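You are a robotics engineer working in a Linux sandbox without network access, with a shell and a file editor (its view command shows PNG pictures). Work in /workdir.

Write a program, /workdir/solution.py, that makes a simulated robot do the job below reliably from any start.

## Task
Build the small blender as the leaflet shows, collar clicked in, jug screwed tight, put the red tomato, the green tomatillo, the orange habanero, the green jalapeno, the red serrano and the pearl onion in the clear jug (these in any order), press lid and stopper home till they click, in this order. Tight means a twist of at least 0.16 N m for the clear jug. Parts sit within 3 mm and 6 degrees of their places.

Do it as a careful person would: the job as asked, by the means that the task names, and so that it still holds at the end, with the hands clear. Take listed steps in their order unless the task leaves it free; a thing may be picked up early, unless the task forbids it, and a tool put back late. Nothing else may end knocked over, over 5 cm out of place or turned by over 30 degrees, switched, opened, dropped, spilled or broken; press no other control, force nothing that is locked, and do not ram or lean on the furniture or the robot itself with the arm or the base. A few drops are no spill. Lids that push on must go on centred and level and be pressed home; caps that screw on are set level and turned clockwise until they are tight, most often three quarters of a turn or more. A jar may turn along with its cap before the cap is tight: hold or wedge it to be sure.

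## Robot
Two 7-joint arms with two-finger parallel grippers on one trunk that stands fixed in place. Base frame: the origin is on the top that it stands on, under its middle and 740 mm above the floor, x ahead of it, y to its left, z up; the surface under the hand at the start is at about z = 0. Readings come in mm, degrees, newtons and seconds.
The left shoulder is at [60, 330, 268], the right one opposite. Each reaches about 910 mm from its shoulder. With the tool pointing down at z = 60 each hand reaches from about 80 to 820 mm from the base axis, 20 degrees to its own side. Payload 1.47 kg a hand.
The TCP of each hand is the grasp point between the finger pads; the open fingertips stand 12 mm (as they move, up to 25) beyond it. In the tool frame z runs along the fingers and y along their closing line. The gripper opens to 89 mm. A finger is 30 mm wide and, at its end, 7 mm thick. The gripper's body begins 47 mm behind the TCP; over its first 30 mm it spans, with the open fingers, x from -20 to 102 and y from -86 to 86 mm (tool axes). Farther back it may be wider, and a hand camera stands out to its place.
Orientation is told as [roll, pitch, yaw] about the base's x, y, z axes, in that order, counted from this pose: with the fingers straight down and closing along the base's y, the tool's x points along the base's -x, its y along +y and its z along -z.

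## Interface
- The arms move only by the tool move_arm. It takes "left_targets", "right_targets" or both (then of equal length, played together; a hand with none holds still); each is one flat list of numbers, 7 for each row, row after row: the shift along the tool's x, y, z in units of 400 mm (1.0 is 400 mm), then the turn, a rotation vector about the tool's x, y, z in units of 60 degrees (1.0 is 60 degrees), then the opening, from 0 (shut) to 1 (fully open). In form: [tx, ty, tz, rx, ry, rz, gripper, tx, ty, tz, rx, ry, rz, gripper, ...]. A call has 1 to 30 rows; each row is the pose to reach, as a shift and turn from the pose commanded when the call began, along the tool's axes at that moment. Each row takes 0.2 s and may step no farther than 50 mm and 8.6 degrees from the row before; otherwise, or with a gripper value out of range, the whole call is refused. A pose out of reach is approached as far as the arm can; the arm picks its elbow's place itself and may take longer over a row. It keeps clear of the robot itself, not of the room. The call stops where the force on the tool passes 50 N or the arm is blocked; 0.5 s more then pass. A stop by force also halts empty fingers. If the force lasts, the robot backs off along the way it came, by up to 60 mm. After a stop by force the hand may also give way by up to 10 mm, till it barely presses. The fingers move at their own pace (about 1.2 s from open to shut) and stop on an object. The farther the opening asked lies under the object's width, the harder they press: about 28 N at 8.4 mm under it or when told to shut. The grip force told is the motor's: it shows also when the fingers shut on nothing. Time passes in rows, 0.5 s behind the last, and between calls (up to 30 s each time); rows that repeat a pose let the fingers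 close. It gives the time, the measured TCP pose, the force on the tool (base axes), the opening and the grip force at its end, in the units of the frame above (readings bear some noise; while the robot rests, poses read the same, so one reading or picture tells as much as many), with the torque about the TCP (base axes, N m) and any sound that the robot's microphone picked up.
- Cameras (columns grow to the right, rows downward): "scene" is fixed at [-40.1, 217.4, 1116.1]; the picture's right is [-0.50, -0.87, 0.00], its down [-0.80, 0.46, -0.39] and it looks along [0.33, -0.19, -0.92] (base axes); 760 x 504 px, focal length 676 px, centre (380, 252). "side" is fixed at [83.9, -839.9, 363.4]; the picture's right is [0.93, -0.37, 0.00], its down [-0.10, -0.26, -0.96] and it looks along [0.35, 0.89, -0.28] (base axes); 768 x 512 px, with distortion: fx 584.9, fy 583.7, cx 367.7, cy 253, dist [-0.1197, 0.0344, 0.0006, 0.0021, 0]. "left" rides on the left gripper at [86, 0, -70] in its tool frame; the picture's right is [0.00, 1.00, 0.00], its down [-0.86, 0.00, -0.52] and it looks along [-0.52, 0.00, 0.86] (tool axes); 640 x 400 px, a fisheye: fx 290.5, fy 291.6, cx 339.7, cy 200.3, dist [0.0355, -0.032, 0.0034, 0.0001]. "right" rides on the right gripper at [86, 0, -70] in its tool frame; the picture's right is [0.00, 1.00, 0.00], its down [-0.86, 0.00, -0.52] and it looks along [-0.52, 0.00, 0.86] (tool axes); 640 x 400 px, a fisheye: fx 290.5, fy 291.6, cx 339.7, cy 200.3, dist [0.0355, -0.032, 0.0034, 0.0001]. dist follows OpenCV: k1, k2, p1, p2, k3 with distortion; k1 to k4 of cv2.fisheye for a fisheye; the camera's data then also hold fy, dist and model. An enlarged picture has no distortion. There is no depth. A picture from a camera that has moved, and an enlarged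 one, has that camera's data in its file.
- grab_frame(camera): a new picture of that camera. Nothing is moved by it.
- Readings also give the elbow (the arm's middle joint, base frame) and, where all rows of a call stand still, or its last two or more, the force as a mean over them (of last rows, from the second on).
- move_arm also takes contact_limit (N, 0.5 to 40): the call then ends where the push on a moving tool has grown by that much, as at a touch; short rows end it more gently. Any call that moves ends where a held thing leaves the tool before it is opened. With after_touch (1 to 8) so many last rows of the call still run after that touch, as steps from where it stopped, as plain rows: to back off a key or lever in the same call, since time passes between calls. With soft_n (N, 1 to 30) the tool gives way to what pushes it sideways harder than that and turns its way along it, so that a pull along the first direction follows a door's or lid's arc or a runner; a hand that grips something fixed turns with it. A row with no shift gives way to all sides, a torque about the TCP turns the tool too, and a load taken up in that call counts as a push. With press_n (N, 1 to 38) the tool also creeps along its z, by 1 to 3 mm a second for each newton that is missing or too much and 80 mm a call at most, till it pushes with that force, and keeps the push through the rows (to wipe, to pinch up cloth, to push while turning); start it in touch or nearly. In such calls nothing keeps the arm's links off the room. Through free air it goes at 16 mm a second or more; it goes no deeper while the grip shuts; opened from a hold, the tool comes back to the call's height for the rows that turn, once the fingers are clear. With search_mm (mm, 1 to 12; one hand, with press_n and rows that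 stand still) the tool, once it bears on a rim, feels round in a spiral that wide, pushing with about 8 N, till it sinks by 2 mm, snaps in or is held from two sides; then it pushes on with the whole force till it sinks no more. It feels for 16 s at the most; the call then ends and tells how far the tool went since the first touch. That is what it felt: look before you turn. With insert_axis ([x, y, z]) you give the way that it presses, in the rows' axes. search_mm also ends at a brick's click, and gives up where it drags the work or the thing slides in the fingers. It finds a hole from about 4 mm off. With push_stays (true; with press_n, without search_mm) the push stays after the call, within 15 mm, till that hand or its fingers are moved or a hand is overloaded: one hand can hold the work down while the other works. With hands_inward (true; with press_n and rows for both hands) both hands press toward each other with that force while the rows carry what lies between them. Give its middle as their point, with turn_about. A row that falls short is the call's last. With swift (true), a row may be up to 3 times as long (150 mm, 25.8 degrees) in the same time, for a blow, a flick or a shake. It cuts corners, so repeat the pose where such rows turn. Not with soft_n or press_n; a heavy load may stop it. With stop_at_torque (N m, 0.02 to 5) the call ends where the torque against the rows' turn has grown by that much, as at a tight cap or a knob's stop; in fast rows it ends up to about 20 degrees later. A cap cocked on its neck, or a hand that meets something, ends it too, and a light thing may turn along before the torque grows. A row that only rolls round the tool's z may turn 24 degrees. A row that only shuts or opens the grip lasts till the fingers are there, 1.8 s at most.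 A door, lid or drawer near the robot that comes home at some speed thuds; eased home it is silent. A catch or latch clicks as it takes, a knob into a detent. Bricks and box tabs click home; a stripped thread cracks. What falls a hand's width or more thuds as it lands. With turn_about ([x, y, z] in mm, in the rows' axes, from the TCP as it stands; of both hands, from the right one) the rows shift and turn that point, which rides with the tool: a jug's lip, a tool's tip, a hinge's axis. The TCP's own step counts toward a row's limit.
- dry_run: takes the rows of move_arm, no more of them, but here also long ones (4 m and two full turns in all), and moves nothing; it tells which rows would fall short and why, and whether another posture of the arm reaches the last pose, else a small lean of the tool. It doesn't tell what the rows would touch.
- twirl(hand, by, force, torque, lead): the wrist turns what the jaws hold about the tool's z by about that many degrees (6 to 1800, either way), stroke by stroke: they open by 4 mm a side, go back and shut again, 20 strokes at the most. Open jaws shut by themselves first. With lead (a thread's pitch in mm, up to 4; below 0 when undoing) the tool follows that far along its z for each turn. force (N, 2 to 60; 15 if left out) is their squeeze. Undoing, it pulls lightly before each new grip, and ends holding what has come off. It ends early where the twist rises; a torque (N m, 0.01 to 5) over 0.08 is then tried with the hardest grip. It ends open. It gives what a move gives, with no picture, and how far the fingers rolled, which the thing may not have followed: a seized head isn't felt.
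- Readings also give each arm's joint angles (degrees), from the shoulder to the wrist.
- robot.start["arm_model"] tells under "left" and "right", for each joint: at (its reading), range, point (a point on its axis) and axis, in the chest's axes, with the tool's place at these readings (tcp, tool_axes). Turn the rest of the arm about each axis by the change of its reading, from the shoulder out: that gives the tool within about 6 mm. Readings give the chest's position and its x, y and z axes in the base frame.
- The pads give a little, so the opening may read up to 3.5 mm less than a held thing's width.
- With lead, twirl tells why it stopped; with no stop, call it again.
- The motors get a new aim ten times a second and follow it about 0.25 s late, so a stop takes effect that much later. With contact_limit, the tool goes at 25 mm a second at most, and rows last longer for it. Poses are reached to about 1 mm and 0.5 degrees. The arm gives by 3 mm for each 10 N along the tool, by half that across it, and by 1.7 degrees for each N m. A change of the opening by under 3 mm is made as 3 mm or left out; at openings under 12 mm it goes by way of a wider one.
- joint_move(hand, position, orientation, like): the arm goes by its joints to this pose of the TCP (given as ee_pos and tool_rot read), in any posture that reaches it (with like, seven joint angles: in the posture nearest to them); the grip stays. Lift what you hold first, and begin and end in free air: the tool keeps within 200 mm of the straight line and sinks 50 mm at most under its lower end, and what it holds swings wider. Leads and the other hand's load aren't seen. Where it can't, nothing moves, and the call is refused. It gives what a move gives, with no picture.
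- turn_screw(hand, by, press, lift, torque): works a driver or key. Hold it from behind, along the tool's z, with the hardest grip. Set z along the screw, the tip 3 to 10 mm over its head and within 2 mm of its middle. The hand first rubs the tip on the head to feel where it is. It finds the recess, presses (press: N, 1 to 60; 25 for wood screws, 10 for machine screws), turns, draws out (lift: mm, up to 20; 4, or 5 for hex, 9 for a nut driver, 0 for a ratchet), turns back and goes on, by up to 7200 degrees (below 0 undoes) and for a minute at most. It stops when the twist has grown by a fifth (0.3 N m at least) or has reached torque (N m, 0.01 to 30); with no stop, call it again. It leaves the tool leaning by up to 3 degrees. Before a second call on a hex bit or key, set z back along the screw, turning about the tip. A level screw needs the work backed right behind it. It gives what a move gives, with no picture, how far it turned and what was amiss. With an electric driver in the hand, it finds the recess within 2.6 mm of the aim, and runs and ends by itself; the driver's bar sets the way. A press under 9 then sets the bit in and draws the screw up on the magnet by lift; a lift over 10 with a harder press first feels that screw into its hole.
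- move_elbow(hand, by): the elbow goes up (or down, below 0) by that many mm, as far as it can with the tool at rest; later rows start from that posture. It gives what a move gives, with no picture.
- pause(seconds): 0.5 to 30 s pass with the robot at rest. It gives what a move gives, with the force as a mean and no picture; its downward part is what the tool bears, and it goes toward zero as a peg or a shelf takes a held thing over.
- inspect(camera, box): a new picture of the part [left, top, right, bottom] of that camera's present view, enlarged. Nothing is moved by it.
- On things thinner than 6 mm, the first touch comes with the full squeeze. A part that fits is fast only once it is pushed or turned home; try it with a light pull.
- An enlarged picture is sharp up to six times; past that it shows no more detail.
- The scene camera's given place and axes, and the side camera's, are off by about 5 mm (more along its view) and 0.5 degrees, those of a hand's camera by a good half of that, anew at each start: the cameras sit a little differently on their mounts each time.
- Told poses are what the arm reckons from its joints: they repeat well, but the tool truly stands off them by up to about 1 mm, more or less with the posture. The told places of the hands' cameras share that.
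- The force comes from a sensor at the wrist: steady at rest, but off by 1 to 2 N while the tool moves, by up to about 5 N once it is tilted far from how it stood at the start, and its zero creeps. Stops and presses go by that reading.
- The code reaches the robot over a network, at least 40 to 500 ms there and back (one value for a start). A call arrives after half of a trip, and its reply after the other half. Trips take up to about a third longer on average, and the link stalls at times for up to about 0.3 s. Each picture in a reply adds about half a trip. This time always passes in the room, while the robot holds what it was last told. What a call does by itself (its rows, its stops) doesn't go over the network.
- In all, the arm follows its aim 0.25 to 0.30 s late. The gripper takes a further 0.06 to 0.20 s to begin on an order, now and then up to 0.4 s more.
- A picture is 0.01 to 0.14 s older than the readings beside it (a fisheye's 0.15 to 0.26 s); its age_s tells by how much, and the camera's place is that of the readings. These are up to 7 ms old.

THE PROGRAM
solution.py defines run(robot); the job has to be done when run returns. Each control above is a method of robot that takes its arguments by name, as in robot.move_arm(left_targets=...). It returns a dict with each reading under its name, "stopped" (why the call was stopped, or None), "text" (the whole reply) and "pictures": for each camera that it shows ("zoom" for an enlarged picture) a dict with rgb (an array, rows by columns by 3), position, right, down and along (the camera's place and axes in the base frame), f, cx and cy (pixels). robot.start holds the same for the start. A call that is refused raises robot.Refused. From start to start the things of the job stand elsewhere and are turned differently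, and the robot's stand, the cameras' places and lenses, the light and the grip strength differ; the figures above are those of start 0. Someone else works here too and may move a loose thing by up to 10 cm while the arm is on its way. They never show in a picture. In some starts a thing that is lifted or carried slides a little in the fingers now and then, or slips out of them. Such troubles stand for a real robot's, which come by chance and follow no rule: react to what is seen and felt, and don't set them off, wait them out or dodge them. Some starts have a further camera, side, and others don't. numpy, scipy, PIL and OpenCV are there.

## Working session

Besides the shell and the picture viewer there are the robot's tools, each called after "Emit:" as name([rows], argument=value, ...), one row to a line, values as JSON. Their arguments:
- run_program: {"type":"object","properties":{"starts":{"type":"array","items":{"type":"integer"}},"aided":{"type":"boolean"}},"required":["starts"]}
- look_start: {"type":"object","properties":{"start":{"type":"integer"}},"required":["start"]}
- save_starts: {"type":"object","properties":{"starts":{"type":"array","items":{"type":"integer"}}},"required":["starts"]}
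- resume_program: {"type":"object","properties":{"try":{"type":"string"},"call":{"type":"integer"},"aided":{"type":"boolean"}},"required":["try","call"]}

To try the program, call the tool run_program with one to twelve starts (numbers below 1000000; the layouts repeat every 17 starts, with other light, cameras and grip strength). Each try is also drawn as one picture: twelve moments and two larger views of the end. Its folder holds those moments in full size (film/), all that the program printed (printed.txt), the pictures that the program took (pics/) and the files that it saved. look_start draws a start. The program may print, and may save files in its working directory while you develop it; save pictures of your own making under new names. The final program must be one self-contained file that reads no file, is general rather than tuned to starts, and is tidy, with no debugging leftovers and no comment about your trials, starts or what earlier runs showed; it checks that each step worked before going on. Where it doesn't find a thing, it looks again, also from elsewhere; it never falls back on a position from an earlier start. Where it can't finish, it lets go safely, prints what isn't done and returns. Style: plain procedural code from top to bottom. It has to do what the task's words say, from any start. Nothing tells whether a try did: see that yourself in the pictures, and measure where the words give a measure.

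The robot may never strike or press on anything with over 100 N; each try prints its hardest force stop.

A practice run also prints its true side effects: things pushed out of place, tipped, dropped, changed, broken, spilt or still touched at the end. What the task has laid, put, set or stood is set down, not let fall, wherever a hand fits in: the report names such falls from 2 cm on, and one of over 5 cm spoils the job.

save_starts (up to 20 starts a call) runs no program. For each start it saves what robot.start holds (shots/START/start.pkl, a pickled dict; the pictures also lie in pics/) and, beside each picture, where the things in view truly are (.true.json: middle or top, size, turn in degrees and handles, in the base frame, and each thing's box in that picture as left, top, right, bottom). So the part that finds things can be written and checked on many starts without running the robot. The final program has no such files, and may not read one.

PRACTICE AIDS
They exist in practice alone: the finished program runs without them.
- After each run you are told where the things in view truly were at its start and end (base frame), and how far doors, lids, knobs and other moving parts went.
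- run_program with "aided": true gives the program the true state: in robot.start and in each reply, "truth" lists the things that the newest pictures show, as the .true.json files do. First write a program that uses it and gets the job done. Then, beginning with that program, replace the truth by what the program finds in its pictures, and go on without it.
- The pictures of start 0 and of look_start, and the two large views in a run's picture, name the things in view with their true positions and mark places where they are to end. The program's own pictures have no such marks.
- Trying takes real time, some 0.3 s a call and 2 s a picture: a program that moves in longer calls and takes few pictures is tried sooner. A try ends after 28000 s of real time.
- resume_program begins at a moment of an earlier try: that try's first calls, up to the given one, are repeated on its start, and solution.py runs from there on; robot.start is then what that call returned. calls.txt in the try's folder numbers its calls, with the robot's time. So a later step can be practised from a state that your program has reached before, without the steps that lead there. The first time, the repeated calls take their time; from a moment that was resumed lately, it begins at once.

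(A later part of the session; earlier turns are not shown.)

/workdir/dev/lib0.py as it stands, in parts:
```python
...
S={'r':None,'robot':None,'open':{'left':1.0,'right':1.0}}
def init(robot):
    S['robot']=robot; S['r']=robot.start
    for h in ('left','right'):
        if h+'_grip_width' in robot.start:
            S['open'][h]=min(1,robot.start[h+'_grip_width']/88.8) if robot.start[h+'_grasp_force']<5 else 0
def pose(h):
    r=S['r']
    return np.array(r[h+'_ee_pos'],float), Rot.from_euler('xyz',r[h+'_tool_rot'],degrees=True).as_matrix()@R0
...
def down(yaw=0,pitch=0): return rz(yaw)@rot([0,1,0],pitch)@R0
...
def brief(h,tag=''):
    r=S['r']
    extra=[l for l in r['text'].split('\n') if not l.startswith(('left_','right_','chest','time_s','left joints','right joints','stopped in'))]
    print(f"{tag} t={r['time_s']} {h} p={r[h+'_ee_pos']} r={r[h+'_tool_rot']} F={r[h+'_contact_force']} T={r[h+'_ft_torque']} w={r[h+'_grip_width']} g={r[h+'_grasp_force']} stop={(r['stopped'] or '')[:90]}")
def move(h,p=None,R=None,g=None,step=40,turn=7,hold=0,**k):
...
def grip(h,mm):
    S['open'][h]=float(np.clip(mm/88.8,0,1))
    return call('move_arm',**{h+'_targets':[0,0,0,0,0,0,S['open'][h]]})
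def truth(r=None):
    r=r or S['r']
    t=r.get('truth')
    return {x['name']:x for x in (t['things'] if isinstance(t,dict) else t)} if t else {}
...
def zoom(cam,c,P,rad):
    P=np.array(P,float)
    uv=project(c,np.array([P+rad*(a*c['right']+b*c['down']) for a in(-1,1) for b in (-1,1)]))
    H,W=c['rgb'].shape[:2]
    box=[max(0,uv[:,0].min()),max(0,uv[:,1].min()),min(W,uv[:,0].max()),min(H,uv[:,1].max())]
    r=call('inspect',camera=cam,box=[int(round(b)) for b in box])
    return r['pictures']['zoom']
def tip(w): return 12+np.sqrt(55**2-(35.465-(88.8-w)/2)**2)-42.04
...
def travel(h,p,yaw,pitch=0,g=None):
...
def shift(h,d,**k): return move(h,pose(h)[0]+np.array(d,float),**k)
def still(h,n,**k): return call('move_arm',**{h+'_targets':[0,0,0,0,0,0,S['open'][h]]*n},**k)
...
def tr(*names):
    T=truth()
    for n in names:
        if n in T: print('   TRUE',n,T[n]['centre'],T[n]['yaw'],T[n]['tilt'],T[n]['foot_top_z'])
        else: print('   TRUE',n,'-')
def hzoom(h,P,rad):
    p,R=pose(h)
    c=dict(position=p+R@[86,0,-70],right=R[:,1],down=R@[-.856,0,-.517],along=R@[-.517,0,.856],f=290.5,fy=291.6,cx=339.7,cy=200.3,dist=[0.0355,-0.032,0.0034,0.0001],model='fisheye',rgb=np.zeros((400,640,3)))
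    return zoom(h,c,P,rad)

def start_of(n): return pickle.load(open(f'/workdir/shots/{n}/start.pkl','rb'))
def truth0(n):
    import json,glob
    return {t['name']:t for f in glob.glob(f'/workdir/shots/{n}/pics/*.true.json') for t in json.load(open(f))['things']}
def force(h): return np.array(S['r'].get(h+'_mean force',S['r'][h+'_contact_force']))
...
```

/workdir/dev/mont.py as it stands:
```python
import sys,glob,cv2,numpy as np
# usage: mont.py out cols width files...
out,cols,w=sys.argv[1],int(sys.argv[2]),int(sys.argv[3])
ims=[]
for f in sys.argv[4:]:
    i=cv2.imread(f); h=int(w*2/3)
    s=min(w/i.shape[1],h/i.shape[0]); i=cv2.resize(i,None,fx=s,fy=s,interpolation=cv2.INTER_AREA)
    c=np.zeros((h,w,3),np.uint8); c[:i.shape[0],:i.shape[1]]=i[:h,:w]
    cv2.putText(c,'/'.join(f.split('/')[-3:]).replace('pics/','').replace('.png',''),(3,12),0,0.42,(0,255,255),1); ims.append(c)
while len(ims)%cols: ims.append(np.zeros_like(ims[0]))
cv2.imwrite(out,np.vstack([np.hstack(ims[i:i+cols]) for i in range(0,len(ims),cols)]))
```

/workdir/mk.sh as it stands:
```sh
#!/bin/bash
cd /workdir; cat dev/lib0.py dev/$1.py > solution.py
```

Emit:
resume_program(try="010_start1", call=44, aided=true)

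```text
start 1: the program ran to its end; ended at 148 s after 44 calls; force stops 0; side effects: none; picture: runs/012_start1/film.png
truly, at the start (base frame, mm): teal motor unit middle [402.0, -176.0, 52.0], turned 10.0 degrees; steel rotor middle [468.0, 58.0, 27.0], turned 179.0 degrees; red gasket middle [295.0, 72.0, 18.0], turned -89.0 degrees; black jug collar middle [203.0, 32.0, 10.0], turned -56.0 degrees; clear jug middle [456.0, 194.0, 44.0], turned -78.0 degrees; red tomato middle [264.0, -424.0, 26.0], turned 103.0 degrees; mini jug top [494.0, 225.0, 50.0], turned -78.0 degrees; green tomatillo middle [232.0, -488.0, 23.0], turned 103.0 degrees; orange habanero middle [326.0, -455.0, 23.0], turned 103.0 degrees; green jalapeno middle [399.0, -491.0, 16.0], turned 161.0 degrees; red serrano middle [368.0, -555.0, 14.0], turned 142.0 degrees; pearl onion middle [295.0, -519.0, 24.0], turned 63.0 degrees; teal jug lid middle [214.0, -603.0, 22.0], turned -117.0 degrees; black lid stopper middle [339.0, -644.0, 20.0], turned -117.0 degrees; blender leaflet middle [630.0, -158.0, 133.0], turned -90.0 degrees; yellow prep board middle [376.0, 88.0, 10.0], turned -89.0 degrees
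truly, at the end (base frame, mm): teal motor unit middle [402.0, -176.0, 52.0], turned 10.0 degrees; steel rotor middle [402.0, -174.0, 105.0], turned -121.0 degrees; red gasket middle [299.0, 70.0, 18.0], turned -86.0 degrees; black jug collar middle [402.0, -173.0, 102.0], turned 9.0 degrees; clear jug middle [460.0, 194.0, 45.0], turned -77.0 degrees; red tomato middle [264.0, -424.0, 26.0], turned 103.0 degrees; mini jug top [498.0, 224.0, 51.0], turned -77.0 degrees; green tomatillo middle [232.0, -488.0, 23.0], turned 103.0 degrees; orange habanero middle [326.0, -455.0, 23.0], turned 103.0 degrees; green jalapeno middle [399.0, -491.0, 16.0], turned 161.0 degrees; red serrano middle [368.0, -555.0, 14.0], turned 142.0 degrees; pearl onion middle [295.0, -519.0, 24.0], turned 63.0 degrees; teal jug lid middle [214.0, -603.0, 22.0], turned -117.0 degrees; black lid stopper middle [339.0, -644.0, 20.0], turned -117.0 degrees; yellow prep board middle [381.0, 87.0, 10.0], turned -89.0 degrees; striped tortilla cloth middle [330.0, 358.0, 18.0], its own corners [[436.0, 322.0, 4.0], [384.0, 402.0, 7.0], [282.0, 331.0, 8.0], [367.0, 354.0, 22.0]], 19% lying open
5.5 42 tip 14.0 g 0.3 0.1 41.7 [295.0, 72.0, 18.0] 0 [16.0, 20.0]
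5.5 36 tip 8.3 g 0.8 0.7 36.0 [296.0, 72.0, 18.0] 0 [16.0, 20.0]
7 44 tip 5.0 g 3.7 0.6 44.4 [295.0, 73.0, 18.0] 0 [16.0, 20.0]
7 40 tip 5.7 g 1.5 0.7 39.3 [298.0, 73.0, 18.0] 0 [16.0, 20.0]
9 44 tip 5.5 g 0.5 0.6 44.4 [298.0, 73.0, 24.0] 0 [22.0, 26.0]
9 40 tip 10.8 g 0.4 0.0 39.9 [298.0, 72.0, 18.0] 0 [16.0, 20.0]
9 34 tip 4.1 g 3.0 0.5 34.5 [298.0, 71.0, 27.0] 0 [25.0, 29.0]
```

```bash
cd /workdir; cat > dev/e10.py <<'E'
def run(robot):
    init(robot); T=truth0(1); h='left'; side=start_of(1)['pictures']['side']
    for depth,w in ((5.5,42),(5.5,34),(8,44),(8,40),(8,34),(10,40)):
        C=np.array(truth()['red gasket']['centre'])
        move(h,[C[0],C[1],20-depth+tip(w)],step=10,hold=1); z=pose(h)[0][2]
        grip(h,w); g=S['r']['left_grasp_force']
        if (depth,w) in ((8,40),(5.5,42)): zoom('side',side,C,35)
        shift(h,[0,0,8],step=3); t=truth()['red gasket']
        print(depth,w,'tip',round(z-tip(w),1),'g',g,S['r']['left_grasp_force'],S['r']['left_grip_width'],t['centre'],t['tilt'],t['foot_top_z'],pose(h)[0])
        if (depth,w) in ((8,40),(5.5,42)): zoom('side',side,C,35); hzoom(h,pose(h)[0]-[0,0,20],35)
        still(h,15); t=truth()['red gasket']; print('     later',t['centre'],t['tilt'],t['foot_top_z'])
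        grip(h,60)
E
./mk.sh e10
```

```text
(no output)
```

Emit:
resume_program(try="010_start1", call=44, aided=true)

```text
start 1: the program ran to its end; ended at 133 s after 36 calls; force stops 0; side effects: none; picture: runs/013_start1/film.png
truly, at the start (base frame, mm): teal motor unit middle [402.0, -176.0, 52.0], turned 10.0 degrees; steel rotor middle [468.0, 58.0, 27.0], turned 179.0 degrees; red gasket middle [295.0, 72.0, 18.0], turned -89.0 degrees; black jug collar middle [203.0, 32.0, 10.0], turned -56.0 degrees; clear jug middle [456.0, 194.0, 44.0], turned -78.0 degrees; red tomato middle [264.0, -424.0, 26.0], turned 103.0 degrees; mini jug top [494.0, 225.0, 50.0], turned -78.0 degrees; green tomatillo middle [232.0, -488.0, 23.0], turned 103.0 degrees; orange habanero middle [326.0, -455.0, 23.0], turned 103.0 degrees; green jalapeno middle [399.0, -491.0, 16.0], turned 161.0 degrees; red serrano middle [368.0, -555.0, 14.0], turned 142.0 degrees; pearl onion middle [295.0, -519.0, 24.0], turned 63.0 degrees; teal jug lid middle [214.0, -603.0, 22.0], turned -117.0 degrees; black lid stopper middle [339.0, -644.0, 20.0], turned -117.0 degrees; blender leaflet middle [630.0, -158.0, 133.0], turned -90.0 degrees; yellow prep board middle [376.0, 88.0, 10.0], turned -89.0 degrees
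truly, at the end (base frame, mm): teal motor unit middle [402.0, -176.0, 52.0], turned 10.0 degrees; steel rotor middle [402.0, -174.0, 105.0], turned -121.0 degrees; red gasket middle [296.0, 71.0, 18.0], turned -87.0 degrees; black jug collar middle [402.0, -173.0, 102.0], turned 9.0 degrees; clear jug middle [457.0, 194.0, 45.0], turned -78.0 degrees; red tomato middle [264.0, -424.0, 26.0], turned 103.0 degrees; mini jug top [494.0, 224.0, 51.0], turned -78.0 degrees; green tomatillo middle [232.0, -488.0, 23.0], turned 103.0 degrees; orange habanero middle [326.0, -455.0, 23.0], turned 103.0 degrees; green jalapeno middle [399.0, -491.0, 16.0], turned 161.0 degrees; red serrano middle [368.0, -555.0, 14.0], turned 142.0 degrees; pearl onion middle [295.0, -519.0, 24.0], turned 63.0 degrees; teal jug lid middle [214.0, -603.0, 22.0], turned -117.0 degrees; black lid stopper middle [339.0, -644.0, 20.0], turned -117.0 degrees; yellow prep board middle [376.0, 88.0, 10.0], turned -89.0 degrees; striped tortilla cloth middle [330.0, 358.0, 18.0], its own corners [[436.0, 322.0, 4.0], [384.0, 402.0, 7.0], [282.0, 331.0, 8.0], [367.0, 354.0, 22.0]], 19% lying open
5.5 42 tip 14.0 g 0.3 0.0 41.7 [294.0, 72.0, 18.0] 0 [16.0, 20.0] [295.5  71.9  46.2]
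     later [294.0, 72.0, 18.0] 0 [16.0, 20.0]
5.5 34 tip 13.7 g 0.5 0.0 33.6 [295.0, 71.0, 18.0] 0 [16.0, 20.0] [294.2  71.8  46.2]
     later [295.0, 71.0, 18.0] 0 [16.0, 20.0]
8 44 tip 11.7 g 0.3 1.2 44.4 [296.0, 71.0, 20.0] 0 [18.0, 22.0] [294.5  71.5  42.8]
     later [296.0, 71.0, 18.0] 0 [16.0, 20.0]
8 40 tip 11.9 g 1.1 0.5 40.5 [295.0, 71.0, 21.0] 0 [19.0, 23.0] [295.8  71.4  43.5]
     later [295.0, 71.0, 18.0] 0 [16.0, 20.0]
8 34 tip 12.1 g 1.0 1.0 34.5 [296.0, 71.0, 26.0] 0 [24.0, 28.0] [295.9  71.2  45. ]
     later [296.0, 71.0, 26.0] 0 [24.0, 28.0]
10 40 tip 10.0 g 0.9 1.2 40.8 [296.0, 71.0, 18.0] 0 [16.0, 20.0] [295.8  70.7  41.6]
     later [296.0, 71.0, 18.0] 0 [16.0, 20.0]
```

```bash
cd /workdir; R=$(ls -d runs/* | tail -1); python3 dev/mont.py my/a.png 3 510 $(ls $R/pics/*zoom.png | tail -6)
```

```text
(no output)
```

View /workdir/my/a.png

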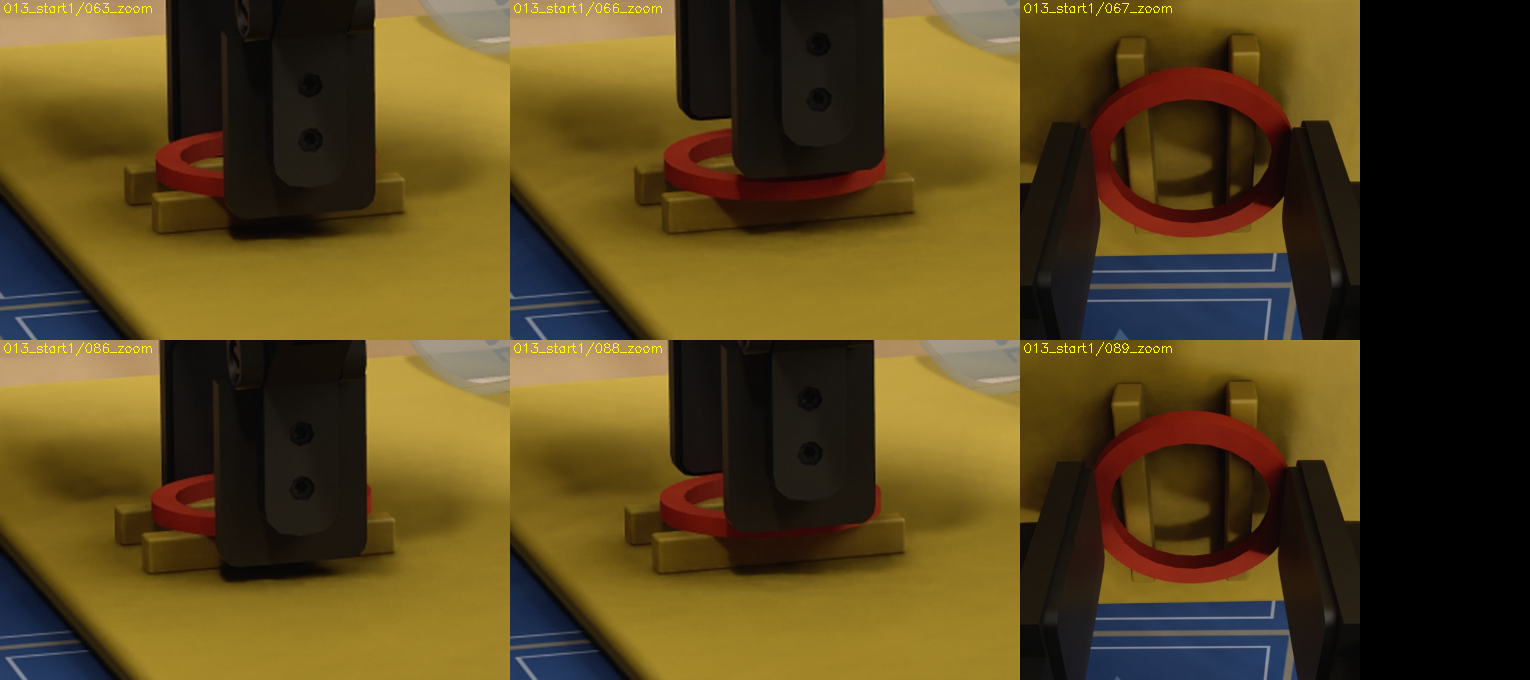

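```bash
cd /workdir; cat > dev/e11.py <<'E'
def run(robot):
    init(robot); T=truth0(1); h='left'; side=start_of(1)['pictures']['side']
    M=np.array([401.6,-173,103])
    for depth,w in ((3.5,28),(3.5,20),(3.5,0),(7,28)):
        C=np.array(truth()['red gasket']['centre'])
        move(h,[C[0],C[1],20-depth+tip(max(w,10))],step=10,hold=1); z=pose(h)[0][2]
        grip(h,w); g=S['r']['left_grasp_force']
        shift(h,[0,0,8],step=3); t=truth()['red gasket']
        print(depth,w,'tip',round(z-tip(max(w,10)),1),'g',g,S['r']['left_grasp_force'],S['r']['left_grip_width'],t['centre'],t['tilt'],t['foot_top_z'],pose(h)[0])
        hzoom(h,pose(h)[0]-[0,0,20],35)
        still(h,15); t=truth()['red gasket']; print('     later',t['centre'],t['tilt'],t['foot_top_z'])
        if depth==7: break
        shift(h,[0,0,-5]); grip(h,60)
    shift(h,[0,0,140],step=25); brief(h,'lift'); tr('red gasket')
    travel(h,[M[0],M[1],190],120); move(h,[M[0],M[1],112+tip(w)+12],down(120),step=15); brief(h,'above');
    hzoom(h,M+[0,0,12],40); tr('red gasket','black jug collar')
    move(h,[M[0],M[1],112+tip(w)+1],down(120),step=3,hold=1); brief(h,'low'); tr('red gasket')
    zoom('side',side,M+[0,0,15],45)
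    grip(h,56); brief(h,'open'); tr('red gasket')
    shift(h,[0,0,50]); hzoom(h,M,45); tr('red gasket')
E
./mk.sh e11
```

```text
(no output)
```

Emit:
resume_program(try="010_start1", call=44, aided=true)

```text
start 1: the program ran to its end; ended at 129 s after 35 calls; force stops 0; side effects: none; picture: runs/014_start1/film.png
truly, at the start (base frame, mm): teal motor unit middle [402.0, -176.0, 52.0], turned 10.0 degrees; steel rotor middle [468.0, 58.0, 27.0], turned 179.0 degrees; red gasket middle [295.0, 72.0, 18.0], turned -89.0 degrees; black jug collar middle [203.0, 32.0, 10.0], turned -56.0 degrees; clear jug middle [456.0, 194.0, 44.0], turned -78.0 degrees; red tomato middle [264.0, -424.0, 26.0], turned 103.0 degrees; mini jug top [494.0, 225.0, 50.0], turned -78.0 degrees; green tomatillo middle [232.0, -488.0, 23.0], turned 103.0 degrees; orange habanero middle [326.0, -455.0, 23.0], turned 103.0 degrees; green jalapeno middle [399.0, -491.0, 16.0], turned 161.0 degrees; red serrano middle [368.0, -555.0, 14.0], turned 142.0 degrees; pearl onion middle [295.0, -519.0, 24.0], turned 63.0 degrees; teal jug lid middle [214.0, -603.0, 22.0], turned -117.0 degrees; black lid stopper middle [339.0, -644.0, 20.0], turned -117.0 degrees; blender leaflet middle [630.0, -158.0, 133.0], turned -90.0 degrees; yellow prep board middle [376.0, 88.0, 10.0], turned -89.0 degrees
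truly, at the end (base frame, mm): teal motor unit middle [402.0, -176.0, 52.0], turned 10.0 degrees; steel rotor middle [402.0, -174.0, 105.0], turned -121.0 degrees; red gasket middle [302.0, 42.0, 31.0], turned -179.0 degrees; black jug collar middle [402.0, -173.0, 102.0], turned 9.0 degrees; clear jug middle [456.0, 184.0, 45.0], turned -77.0 degrees; red tomato middle [264.0, -424.0, 26.0], turned 103.0 degrees; mini jug top [493.0, 215.0, 51.0], turned -77.0 degrees; green tomatillo middle [232.0, -488.0, 23.0], turned 103.0 degrees; orange habanero middle [326.0, -455.0, 23.0], turned 103.0 degrees; green jalapeno middle [399.0, -491.0, 16.0], turned 161.0 degrees; red serrano middle [368.0, -555.0, 14.0], turned 142.0 degrees; pearl onion middle [295.0, -519.0, 24.0], turned 63.0 degrees; teal jug lid middle [214.0, -603.0, 22.0], turned -117.0 degrees; black lid stopper middle [339.0, -644.0, 20.0], turned -117.0 degrees; blender leaflet middle [630.0, -158.0, 133.0], turned -90.0 degrees; yellow prep board middle [377.0, 77.0, 10.0], turned -88.0 degrees
3.5 28 tip 16.2 g 2.1 2.1 28.8 [295.0, 72.0, 26.0] 0 [24.0, 28.0] [295.4  71.8  49. ]
     later [295.0, 72.0, 26.0] 0 [24.0, 28.0]
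3.5 20 tip 16.3 g 0.0 0.1 20.4 [301.0, 54.0, 31.0] 90 [2.0, 61.0] [300.4  55.7  49.2]
     later [301.0, 54.0, 31.0] 90 [2.0, 61.0]
3.5 0 tip 15.8 g 26.6 25.8 3.9 [301.0, 53.0, 39.0] 90 [10.0, 69.0] [300.7  53.5  49.1]
     later [301.0, 54.0, 39.0] 90 [10.0, 69.0]
7 28 tip 12.9 g 0.3 0.1 28.5 [302.0, 42.0, 31.0] 90 [2.0, 61.0] [301.   53.   45.1]
     later [302.0, 42.0, 31.0] 90 [2.0, 61.0]
lift t=119.1 left p=[301.3, 52.6, 186.4] r=[0.2, -0.2, 179.9] F=[0.0, 0.2, -0.3] T=[-0.02, -0.02, 0.0] w=28.5 g=0.0 stop=
   TRUE red gasket [302.0, 42.0, 31.0] -179.0 90 [2.0, 61.0]
above t=123.1 left p=[401.8, -173.1, 149.1] r=[-0.2, 0.3, 119.9] F=[0.0, 0.4, -0.6] T=[-0.05, -0.01, -0.01] w=28.5 g=0.0 stop=
   TRUE red gasket [302.0, 42.0, 31.0] -179.0 90 [2.0, 61.0]
   TRUE black jug collar [402.0, -173.0, 102.0] 9.0 0 [92.0, 112.0]
low t=125.2 left p=[401.3, -173.3, 138.1] r=[0.3, 0.1, 119.8] F=[0.2, 0.2, -0.3] T=[-0.04, 0.02, 0.0] w=28.5 g=0.0 stop=
   TRUE red gasket [302.0, 42.0, 31.0] -179.0 90 [2.0, 61.0]
open t=127.2 left p=[401.4, -173.2, 138.0] r=[0.3, 0.1, 119.9] F=[0.2, 0.0, -0.3] T=[-0.01, 0.02, 0.0] w=56.4 g=0.1 stop=
   TRUE red gasket [302.0, 42.0, 31.0] -179.0 90 [2.0, 61.0]
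   TRUE red gasket [302.0, 42.0, 31.0] -179.0 90 [2.0, 61.0]
```

```bash
cd /workdir; R=$(ls -d runs/* | tail -1); tail -1 $R/calls.txt; python3 dev/mont.py my/a.png 4 380 $(ls $R/pics/*zoom.png | tail -7)
```

```text
79 128.6 s inspect
```

View /workdir/my/a.png

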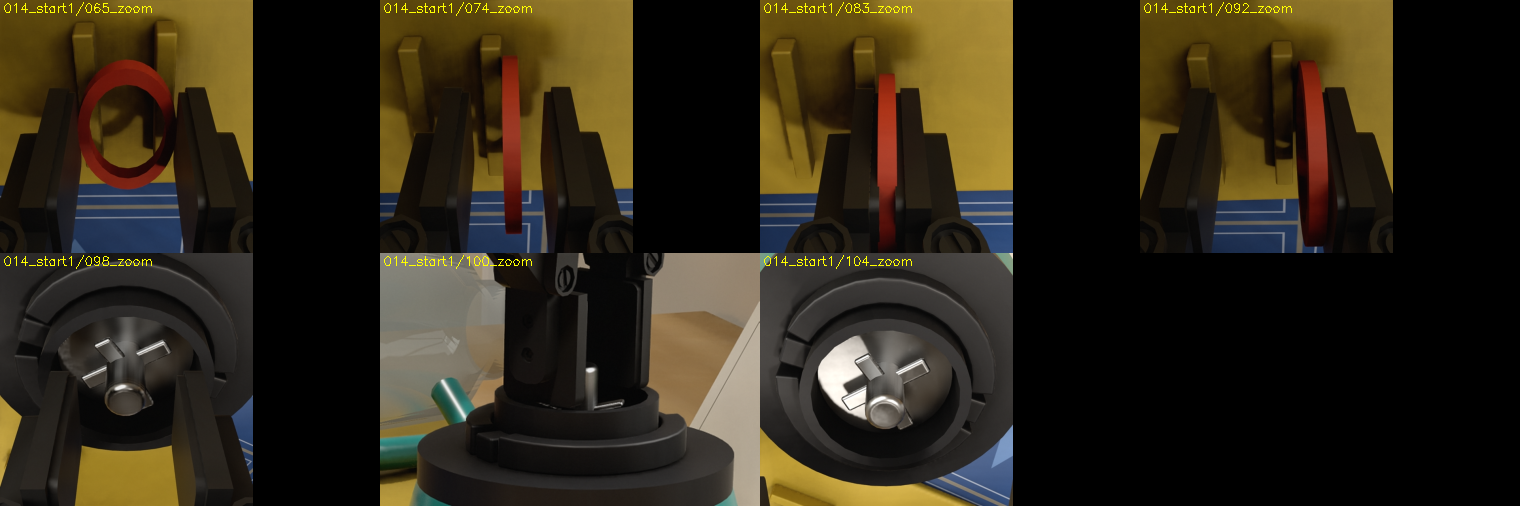

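```bash
cd /workdir; cat >> dev/lib0.py <<'E'
def settle(h,p,R=None,tol=0.35,step=10):
    p=np.array(p,float)
    for i in range(4):
        move(h,p,R,step=step,hold=1)
        if np.linalg.norm(pose(h)[0]-p)<tol: break
E
cat > dev/e11.py <<'E'
def run(robot):
    init(robot); T=truth0(1); h='left'; side=start_of(1)['pictures']['side']
    M=np.array([401.6,-173,103])
    for i,(depth,w) in enumerate(((3.5,32),(3.5,30),(3.5,28),(2.5,28),(3.5,26),(3.5,28))):
        C=np.array(truth()['red gasket']['centre'])
        settle(h,[C[0],C[1],20-depth+tip(w)]); z=pose(h)[0][2]
        grip(h,w); g=S['r']['left_grasp_force']
        shift(h,[0,0,8],step=3); t=truth()['red gasket']
        print(depth,w,'tip',round(z-tip(max(w,10)),1),'g',g,S['r']['left_grasp_force'],S['r']['left_grip_width'],t['centre'],t['tilt'],t['foot_top_z'],pose(h)[0])
        if i==5: break
        shift(h,[0,0,8]); shift(h,[0,0,-8]); still(h,25); t=truth()['red gasket']; print('     later',t['centre'],t['tilt'],t['foot_top_z'],S['r']['left_grasp_force'],pose(h)[0])
        if t['centre'][2]>21: shift(h,[0,0,-6])
        grip(h,58)
    shift(h,[0,0,140],step=25); brief(h,'lift'); tr('red gasket')
    travel(h,[M[0],M[1],190],120); move(h,[M[0],M[1],123+tip(w)+4],down(120),step=15); brief(h,'above');
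    hzoom(h,M+[0,0,12],40); tr('red gasket','black jug collar')
    settle(h,[M[0],M[1],112+tip(w)+0.8],down(120),step=3); brief(h,'low'); tr('red gasket')
    zoom('side',side,M+[0,0,15],45)
    grip(h,56); brief(h,'open'); tr('red gasket')
    shift(h,[0,0,50]); hzoom(h,M,45); tr('red gasket')
E
./mk.sh e11
```

```text
(no output)
```

Emit:
resume_program(try="010_start1", call=44, aided=true)

```text
start 1: the program ran to its end; ended at 180 s after 65 calls; force stops 0; side effects: none; picture: runs/015_start1/film.png
truly, at the start (base frame, mm): teal motor unit middle [402.0, -176.0, 52.0], turned 10.0 degrees; steel rotor middle [468.0, 58.0, 27.0], turned 179.0 degrees; red gasket middle [295.0, 72.0, 18.0], turned -89.0 degrees; black jug collar middle [203.0, 32.0, 10.0], turned -56.0 degrees; clear jug middle [456.0, 194.0, 44.0], turned -78.0 degrees; red tomato middle [264.0, -424.0, 26.0], turned 103.0 degrees; mini jug top [494.0, 225.0, 50.0], turned -78.0 degrees; green tomatillo middle [232.0, -488.0, 23.0], turned 103.0 degrees; orange habanero middle [326.0, -455.0, 23.0], turned 103.0 degrees; green jalapeno middle [399.0, -491.0, 16.0], turned 161.0 degrees; red serrano middle [368.0, -555.0, 14.0], turned 142.0 degrees; pearl onion middle [295.0, -519.0, 24.0], turned 63.0 degrees; teal jug lid middle [214.0, -603.0, 22.0], turned -117.0 degrees; black lid stopper middle [339.0, -644.0, 20.0], turned -117.0 degrees; blender leaflet middle [630.0, -158.0, 133.0], turned -90.0 degrees; yellow prep board middle [376.0, 88.0, 10.0], turned -89.0 degrees
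truly, at the end (base frame, mm): teal motor unit middle [402.0, -176.0, 52.0], turned 10.0 degrees; steel rotor middle [402.0, -174.0, 105.0], turned -121.0 degrees; red gasket middle [295.0, 111.0, 10.0], turned -95.0 degrees; black jug collar middle [402.0, -173.0, 102.0], turned 9.0 degrees; clear jug middle [457.0, 194.0, 45.0], turned -78.0 degrees; red tomato middle [264.0, -424.0, 26.0], turned 103.0 degrees; mini jug top [495.0, 224.0, 51.0], turned -78.0 degrees; green tomatillo middle [232.0, -488.0, 23.0], turned 103.0 degrees; orange habanero middle [326.0, -455.0, 23.0], turned 103.0 degrees; green jalapeno middle [399.0, -491.0, 16.0], turned 161.0 degrees; red serrano middle [368.0, -555.0, 14.0], turned 142.0 degrees; pearl onion middle [295.0, -519.0, 24.0], turned 63.0 degrees; teal jug lid middle [214.0, -603.0, 22.0], turned -117.0 degrees; black lid stopper middle [339.0, -644.0, 20.0], turned -117.0 degrees; blender leaflet middle [630.0, -158.0, 133.0], turned -90.0 degrees; yellow prep board middle [377.0, 88.0, 10.0], turned -89.0 degrees
3.5 32 tip 17.0 g 3.7 0.1 31.5 [294.0, 81.0, 18.0] 0 [16.0, 20.0] [294.3  72.1  49.3]
     later [294.0, 81.0, 18.0] 0 [16.0, 20.0] 0.1 [294.5  72.7  49.5]
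3.5 30 tip 16.6 g 1.8 0.1 29.7 [294.0, 91.0, 17.0] 17 [8.0, 26.0] [294.7  81.3  49.5]
     later [294.0, 91.0, 17.0] 17 [8.0, 26.0] 0.1 [294.6  81.3  49. ]
3.5 28 tip 16.5 g 0.0 0.0 27.6 [295.0, 100.0, 15.0] 12 [8.0, 23.0] [294.   90.2  49.4]
     later [295.0, 100.0, 15.0] 12 [8.0, 23.0] 0.1 [293.8  90.7  49.6]
2.5 28 tip 16.9 g 0.1 0.1 27.6 [295.0, 110.0, 14.0] 10 [8.0, 20.0] [294.2 100.4  49.7]
     later [295.0, 110.0, 14.0] 10 [8.0, 20.0] 0.0 [295.  100.8  50. ]
3.5 26 tip 16.3 g 0.1 0.1 25.5 [295.0, 111.0, 10.0] 0 [8.0, 12.0] [294.2 110.   49.3]
     later [295.0, 111.0, 10.0] 0 [8.0, 12.0] 0.1 [294.5 110.2  49. ]
3.5 28 tip 16.4 g 0.0 0.1 27.6 [295.0, 111.0, 10.0] 0 [8.0, 12.0] [294.8 111.7  49.2]
lift t=166.5 left p=[294.2, 111.7, 189.8] r=[0.2, -0.1, 179.8] F=[0.2, 0.4, 0.1] T=[-0.06, 0.01, -0.02] w=27.6 g=0.0 stop=
   TRUE red gasket [295.0, 111.0, 10.0] -95.0 0 [8.0, 12.0]
above t=170.6 left p=[401.5, -173.2, 152.3] r=[-0.3, 0.2, 120.2] F=[0.3, 0.2, -0.3] T=[-0.03, 0.03, -0.01] w=27.6 g=0.0 stop=
   TRUE red gasket [295.0, 111.0, 10.0] -95.0 0 [8.0, 12.0]
   TRUE black jug collar [402.0, -173.0, 102.0] 9.0 0 [92.0, 112.0]
low t=176.6 left p=[400.6, -172.8, 138.0] r=[0.2, -0.2, 119.7] F=[0.3, 0.5, -0.5] T=[-0.06, 0.03, -0.01] w=27.6 g=0.1 stop=
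   TRUE red gasket [295.0, 111.0, 10.0] -95.0 0 [8.0, 12.0]
open t=178.4 left p=[400.7, -172.8, 138.0] r=[0.2, -0.2, 120.2] F=[0.1, 0.5, -0.4] T=[-0.07, 0.0, 0.0] w=55.5 g=0.1 stop=
   TRUE red gasket [295.0, 111.0, 10.0] -95.0 0 [8.0, 12.0]
   TRUE red gasket [295.0, 111.0, 10.0] -95.0 0 [8.0, 12.0]
```

```bash
cd /workdir; R=$(ls -d runs/* | tail -1); head -5 $R/printed.txt; tail -1 $R/calls.txt; python3 dev/mont.py my/a.png 3 450 $(ls $R/pics/*zoom.png | tail -3)
```

```text
3.5 32 tip 17.0 g 3.7 0.1 31.5 [294.0, 81.0, 18.0] 0 [16.0, 20.0] [294.3  72.1  49.3]
     later [294.0, 81.0, 18.0] 0 [16.0, 20.0] 0.1 [294.5  72.7  49.5]
3.5 30 tip 16.6 g 1.8 0.1 29.7 [294.0, 91.0, 17.0] 17 [8.0, 26.0] [294.7  81.3  49.5]
     later [294.0, 91.0, 17.0] 17 [8.0, 26.0] 0.1 [294.6  81.3  49. ]
3.5 28 tip 16.5 g 0.0 0.0 27.6 [295.0, 100.0, 15.0] 12 [8.0, 23.0] [294.   90.2  49.4]
109 179.9 s inspect
```

View /workdir/my/a.png

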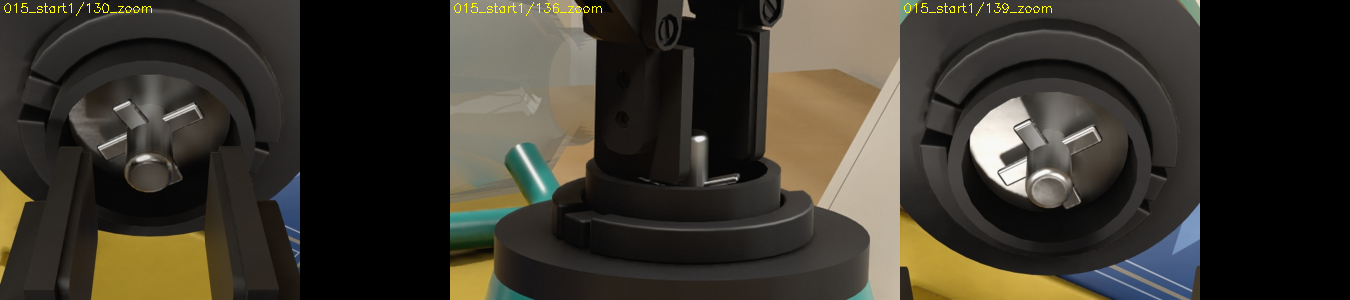

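```bash
cd /workdir; cat > dev/e11.py <<'E'
def run(robot):
    init(robot); T=truth0(1); h='left'; side=start_of(1)['pictures']['side']
    M=np.array([401.6,-173,103])
    shift(h,[0,0,30]); move(h,None,down(95),g=55/88.8)
    for i,w in enumerate((38,34,31,28,26,29)):
        C=np.array(truth()['red gasket']['centre'])
        settle(h,[C[0],C[1],22+tip(55)],tol=0.7); shift(h,[0,0,-9],step=1.5,contact_limit=1.5); z=pose(h)[0][2]
        grip(h,w); g=S['r']['left_grasp_force']; F=force(h)
        shift(h,[0,0,10],step=3); t=truth()['red gasket']
        print(w,'tip',round(z-tip(55),1),'g',g,F,S['r']['left_grasp_force'],S['r']['left_grip_width'],t['centre'],t['tilt'],t['foot_top_z'],pose(h)[0])
        if i==5: break
        shift(h,[0,0,8]); shift(h,[0,0,-8]); still(h,25); t=truth()['red gasket']; print('     later',t['centre'],t['tilt'],t['foot_top_z'],S['r']['left_grasp_force'],pose(h)[0])
        if t['centre'][2]>21: shift(h,[0,0,-6])
        grip(h,55)
    shift(h,[0,0,140],step=25); brief(h,'lift'); tr('red gasket')
    travel(h,[M[0],M[1],190],120); move(h,[M[0],M[1],123+tip(w)+4],down(120),step=15); brief(h,'above');
    hzoom(h,M+[0,0,12],40); tr('red gasket','black jug collar')
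    settle(h,[M[0],M[1],112+tip(w)+0.8],down(120),step=3); brief(h,'low'); tr('red gasket')
    zoom('side',side,M+[0,0,15],45)
    grip(h,56); brief(h,'open'); tr('red gasket')
    shift(h,[0,0,50]); hzoom(h,M,45); tr('red gasket')
E
./mk.sh e11
```

```text
(no output)
```

Emit:
resume_program(try="010_start1", call=44, aided=true)

```text
start 1: the program ran to its end; ended at 187 s after 64 calls; force stops 0; side effects: none; picture: runs/016_start1/film.png
truly, at the start (base frame, mm): teal motor unit middle [402.0, -176.0, 52.0], turned 10.0 degrees; steel rotor middle [468.0, 58.0, 27.0], turned 179.0 degrees; red gasket middle [295.0, 72.0, 18.0], turned -89.0 degrees; black jug collar middle [203.0, 32.0, 10.0], turned -56.0 degrees; clear jug middle [456.0, 194.0, 44.0], turned -78.0 degrees; red tomato middle [264.0, -424.0, 26.0], turned 103.0 degrees; mini jug top [494.0, 225.0, 50.0], turned -78.0 degrees; green tomatillo middle [232.0, -488.0, 23.0], turned 103.0 degrees; orange habanero middle [326.0, -455.0, 23.0], turned 103.0 degrees; green jalapeno middle [399.0, -491.0, 16.0], turned 161.0 degrees; red serrano middle [368.0, -555.0, 14.0], turned 142.0 degrees; pearl onion middle [295.0, -519.0, 24.0], turned 63.0 degrees; teal jug lid middle [214.0, -603.0, 22.0], turned -117.0 degrees; black lid stopper middle [339.0, -644.0, 20.0], turned -117.0 degrees; blender leaflet middle [630.0, -158.0, 133.0], turned -90.0 degrees; yellow prep board middle [376.0, 88.0, 10.0], turned -89.0 degrees
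truly, at the end (base frame, mm): teal motor unit middle [402.0, -176.0, 52.0], turned 10.0 degrees; steel rotor middle [402.0, -174.0, 105.0], turned -121.0 degrees; red gasket middle [295.0, 70.0, 18.0], turned -100.0 degrees; black jug collar middle [402.0, -173.0, 102.0], turned 9.0 degrees; clear jug middle [457.0, 193.0, 45.0], turned -77.0 degrees; red tomato middle [264.0, -424.0, 26.0], turned 103.0 degrees; mini jug top [494.0, 223.0, 51.0], turned -77.0 degrees; green tomatillo middle [232.0, -488.0, 23.0], turned 103.0 degrees; orange habanero middle [326.0, -455.0, 23.0], turned 103.0 degrees; green jalapeno middle [399.0, -491.0, 16.0], turned 161.0 degrees; red serrano middle [368.0, -555.0, 14.0], turned 142.0 degrees; pearl onion middle [295.0, -519.0, 24.0], turned 63.0 degrees; teal jug lid middle [214.0, -603.0, 22.0], turned -117.0 degrees; black lid stopper middle [339.0, -644.0, 20.0], turned -117.0 degrees; blender leaflet middle [630.0, -158.0, 133.0], turned -90.0 degrees; yellow prep board middle [377.0, 86.0, 10.0], turned -89.0 degrees
38 tip 16.3 g 2.1 [0.31 0.97 3.65] 0.2 38.1 [295.0, 72.0, 18.0] 0 [16.0, 20.0] [295.3  72.5  47.9]
     later [295.0, 72.0, 18.0] 0 [16.0, 20.0] 0.0 [295.5  72.6  47.4]
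34 tip 16.2 g 1.6 [-0.23  0.79  4.53] 0.2 33.9 [296.0, 72.0, 18.0] 0 [16.0, 20.0] [296.   72.6  50.1]
     later [296.0, 72.0, 18.0] 0 [16.0, 20.0] 0.0 [296.5  71.9  50.6]
31 tip 16.2 g 4.2 [-0.73  0.6   5.16] 0.0 30.3 [293.0, 71.0, 18.0] 0 [16.0, 20.0] [295.5  71.6  50.8]
     later [293.0, 71.0, 18.0] 0 [16.0, 20.0] 0.1 [295.8  71.9  51. ]
28 tip 16.2 g 2.7 [-0.1   0.69  4.84] 2.1 28.5 [293.0, 71.0, 25.0] 0 [23.0, 27.0] [292.8  71.8  48.1]
     later [293.0, 71.0, 25.0] 0 [23.0, 27.0] 2.4 [292.8  71.6  47.9]
26 tip 15.9 g 2.0 [-0.79  0.92  5.5 ] 0.1 26.1 [295.0, 70.0, 18.0] 0 [16.0, 20.0] [293.   69.1  44.9]
     later [295.0, 70.0, 18.0] 0 [16.0, 20.0] 0.1 [293.6  68.7  45.2]
29 tip 15.8 g 3.3 [-1.18  0.69  6.24] 1.8 27.9 [295.0, 71.0, 18.0] 0 [16.0, 20.0] [294.6  69.9  41. ]
lift t=174.4 left p=[294.4, 70.0, 180.8] r=[0.0, 0.1, 95.0] F=[0.1, 0.2, -0.6] T=[-0.03, 0.01, -0.01] w=27.6 g=0.1 stop=
   TRUE red gasket [295.0, 70.0, 18.0] -100.0 0 [16.0, 20.0]
above t=178.1 left p=[402.3, -173.3, 151.6] r=[0.1, 0.3, 120.0] F=[-0.1, 0.2, -0.1] T=[-0.03, -0.03, -0.01] w=27.6 g=0.1 stop=
   TRUE red gasket [295.0, 70.0, 18.0] -100.0 0 [16.0, 20.0]
   TRUE black jug collar [402.0, -173.0, 102.0] 9.0 0 [92.0, 112.0]
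low t=184.1 left p=[402.2, -173.2, 137.9] r=[-0.2, -0.1, 120.0] F=[-0.1, 0.1, -0.5] T=[0.0, -0.02, -0.01] w=27.6 g=0.1 stop=
   TRUE red gasket [295.0, 70.0, 18.0] -100.0 0 [16.0, 20.0]
open t=185.8 left p=[402.1, -173.2, 137.9] r=[-0.1, -0.1, 120.0] F=[-0.2, 0.1, -0.5] T=[0.0, -0.03, 0.0] w=56.4 g=0.0 stop=
   TRUE red gasket [295.0, 70.0, 18.0] -100.0 0 [16.0, 20.0]
   TRUE red gasket [295.0, 70.0, 18.0] -100.0 0 [16.0, 20.0]
```

```bash
cd /workdir; R=$(ls -d runs/* | tail -1); head -4 $R/printed.txt; tail -1 $R/calls.txt; python3 dev/mont.py my/a.png 3 450 $(ls $R/pics/*zoom.png | tail -3)
```

```text
38 tip 16.3 g 2.1 [0.31 0.97 3.65] 0.2 38.1 [295.0, 72.0, 18.0] 0 [16.0, 20.0] [295.3  72.5  47.9]
     later [295.0, 72.0, 18.0] 0 [16.0, 20.0] 0.0 [295.5  72.6  47.4]
34 tip 16.2 g 1.6 [-0.23  0.79  4.53] 0.2 33.9 [296.0, 72.0, 18.0] 0 [16.0, 20.0] [296.   72.6  50.1]
     later [296.0, 72.0, 18.0] 0 [16.0, 20.0] 0.0 [296.5  71.9  50.6]
108 187.2 s inspect
```

View /workdir/my/a.png

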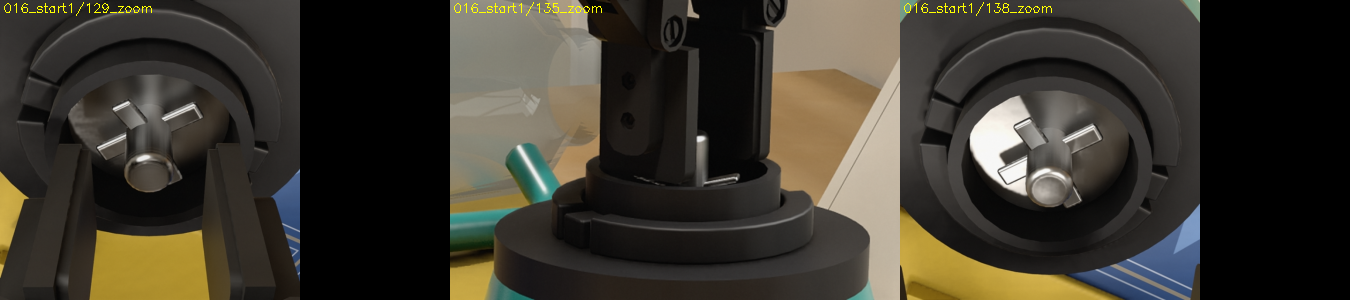

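```bash
cd /workdir; cat > dev/e12.py <<'E'
def run(robot):
    init(robot); T=truth0(1); h='left'; side=start_of(1)['pictures']['side']
    M=np.array([401.6,-173,103])
    shift(h,[0,0,30])
    def rep(tag):
        t=truth()['red gasket']; print(tag,'g',S['r']['left_grasp_force'],'w',S['r']['left_grip_width'],t['centre'],t['tilt'],t['foot_top_z'],pose(h)[0],force(h))
    # inside
    C=np.array(truth()['red gasket']['centre']); grip(h,2)
    settle(h,[C[0],C[1],22+tip(2)],tol=0.7); shift(h,[0,0,-9],step=1.5,contact_limit=1.5); rep('in touch')
    for w in (8,12,16): grip(h,w); rep('in open')
    shift(h,[0,0,12],step=3); rep('in lift'); hzoom(h,pose(h)[0]-[0,0,20],35); zoom('side',side,C+[0,0,10],35)
    shift(h,[0,0,-9],step=3); grip(h,2); rep('in rel'); shift(h,[0,0,20])
    # wall
    th=28; R=down(95,th); rho=3
    corner=np.array([-12*np.sign((R@[-1,0,0])[2]*-1),0,tip(6)-rho])
    off=R@corner-[0,0,rho]
    C=np.array(truth()['red gasket']['centre']); y=R[:,1]; x=np.cross(y,[0,0,1]); x*=np.sign(x@off*0+x@(R@[corner[0],0,0]))
    P=C+y*21+x*3; P[2]=16
    print(off,P)
    move(h,P-off+[0,0,15],R,g=14/88.8); settle(h,P-off+[0,0,5],R,tol=0.6); shift(h,[0,0,-5],step=1.5,contact_limit=1.5); rep('w low'); print((pose(h)[0]+off))
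    zoom('side',side,C+[0,0,10],35); hzoom(h,C,35)
    grip(h,0); rep('w grip'); shift(h,[0,0,12],step=3); rep('w lift'); hzoom(h,C+[0,0,12],35); zoom('side',side,C+[0,0,10],35)
    shift(h,[0,0,140]); rep('w up'); p,R=pose(h); o=R.T@(np.array(truth()['red gasket']['centre'])-p); print('in tool',o)
    R=down(120,th)
    travel(h,M+[0,0,60]-R@o,120,th); settle(h,M+[0,0,27]-R@o,R); rep('above'); hzoom(h,M+[0,0,15],40)
    shift(h,[0,0,-18],step=2,contact_limit=1.5); rep('touch'); zoom('side',side,M+[0,0,15],45)
    shift(h,[0,0,2]); grip(h,11); rep('open'); shift(h,[0,0,50]); hzoom(h,M,45); rep('end'); tr('steel rotor')
E
./mk.sh e12
```

```text
(no output)
```

Emit:
resume_program(try="010_start1", call=44, aided=true)

```text
start 1: the program ran to its end; ended at 123 s after 38 calls; force stops 0; side effects: none; picture: runs/017_start1/film.png
truly, at the start (base frame, mm): teal motor unit middle [402.0, -176.0, 52.0], turned 10.0 degrees; steel rotor middle [468.0, 58.0, 27.0], turned 179.0 degrees; red gasket middle [295.0, 72.0, 18.0], turned -89.0 degrees; black jug collar middle [203.0, 32.0, 10.0], turned -56.0 degrees; clear jug middle [456.0, 194.0, 44.0], turned -78.0 degrees; red tomato middle [264.0, -424.0, 26.0], turned 103.0 degrees; mini jug top [494.0, 225.0, 50.0], turned -78.0 degrees; green tomatillo middle [232.0, -488.0, 23.0], turned 103.0 degrees; orange habanero middle [326.0, -455.0, 23.0], turned 103.0 degrees; green jalapeno middle [399.0, -491.0, 16.0], turned 161.0 degrees; red serrano middle [368.0, -555.0, 14.0], turned 142.0 degrees; pearl onion middle [295.0, -519.0, 24.0], turned 63.0 degrees; teal jug lid middle [214.0, -603.0, 22.0], turned -117.0 degrees; black lid stopper middle [339.0, -644.0, 20.0], turned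 -117.0 degrees; blender leaflet middle [630.0, -158.0, 133.0], turned -90.0 degrees; yellow prep board middle [376.0, 88.0, 10.0], turned -89.0 degrees
truly, at the end (base frame, mm): teal motor unit middle [402.0, -176.0, 52.0], turned 10.0 degrees; steel rotor middle [402.0, -174.0, 105.0], turned -121.0 degrees; red gasket middle [400.0, -174.0, 110.0], turned -56.0 degrees; black jug collar middle [402.0, -173.0, 102.0], turned 9.0 degrees; clear jug middle [457.0, 194.0, 45.0], turned -78.0 degrees; red tomato middle [264.0, -424.0, 26.0], turned 103.0 degrees; mini jug top [494.0, 224.0, 51.0], turned -78.0 degrees; green tomatillo middle [232.0, -488.0, 23.0], turned 103.0 degrees; orange habanero middle [326.0, -455.0, 23.0], turned 103.0 degrees; green jalapeno middle [399.0, -491.0, 16.0], turned 161.0 degrees; red serrano middle [368.0, -555.0, 14.0], turned 142.0 degrees; pearl onion middle [295.0, -519.0, 24.0], turned 63.0 degrees; teal jug lid middle [214.0, -603.0, 22.0], turned -117.0 degrees; black lid stopper middle [339.0, -644.0, 20.0], turned -117.0 degrees; blender leaflet middle [630.0, -158.0, 133.0], turned -90.0 degrees; yellow prep board middle [376.0, 88.0, 10.0], turned -89.0 degrees
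in touch g 0.1 w 2.1 [295.0, 72.0, 18.0] 0 [16.0, 20.0] [294.7  71.7  37.6] [ 0.1  0.6 -0.1]
in open g 0.0 w 8.1 [295.0, 72.0, 18.0] 0 [16.0, 20.0] [294.8  71.7  37.7] [0.12 0.53 0.09]
in open g 0.1 w 12.9 [295.0, 72.0, 18.0] 0 [16.0, 20.0] [294.8  71.8  37.5] [ 0.21  0.35 -0.25]
in open g 0.2 w 16.5 [295.0, 72.0, 18.0] 0 [16.0, 20.0] [295.2  71.3  39.7] [-0.54  0.8   3.54]
in lift g 0.1 w 15.9 [295.0, 71.0, 27.0] 0 [25.0, 29.0] [295.   71.2  49.5] [ 0.2  0.2 -0.4]
in rel g 0.1 w 2.1 [295.0, 72.0, 18.0] 0 [16.0, 20.0] [295.2  72.   40.5] [-0.15  0.14  0.04]
[ -0.04   0.43 -27.74] [273.82  73.16  16.  ]
w low g 0.1 w 14.1 [295.0, 72.0, 18.0] 0 [16.0, 20.0] [274.3  72.4  43.8] [ 0.3  0.  -0.2]
[274.26  72.83  16.06]
w grip g 26.9 w 5.7 [295.0, 74.0, 18.0] 0 [16.0, 20.0] [274.3  72.6  43.7] [ 0.21 -0.07 -0.13]
w lift g 27.2 w 5.7 [295.0, 74.0, 30.0] 0 [28.0, 32.0] [274.   72.7  55.3] [ 0.4  0.2 -0.3]
w up g 26.7 w 5.7 [295.0, 74.0, 170.0] 0 [167.0, 172.0] [273.5  72.3 194.9] [ 0.5  0.1 -0.3]
in tool [-11.46 -21.64  22.03]
above g 27.2 w 5.7 [402.0, -174.0, 130.0] 1 [128.0, 132.0] [ 383.3 -184.   155.2] [ 0.2  0.1 -0.3]
touch g 26.9 w 5.7 [401.0, -174.0, 116.0] 0 [113.0, 118.0] [ 383.1 -184.2  141.1] [0.3 0.  0.4]
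open g 0.0 w 10.8 [400.0, -174.0, 110.0] 10 [104.0, 117.0] [ 383.  -184.3  143. ] [ 0.21  0.26 -0.33]
end g 0.1 w 10.8 [400.0, -174.0, 110.0] 10 [104.0, 117.0] [ 383.  -183.4  192.5] [ 0.3 -0.1 -0.2]
   TRUE steel rotor [402.0, -174.0, 105.0] -121.0 0 [86.0, 123.0]
```

```bash
cd /workdir; R=$(ls -d runs/* | tail -1); tail -1 $R/calls.txt; python3 dev/mont.py my/a.png 3 450 $(ls $R/pics/*zoom.png | tail -9)
```

```text
82 122.9 s inspect
```

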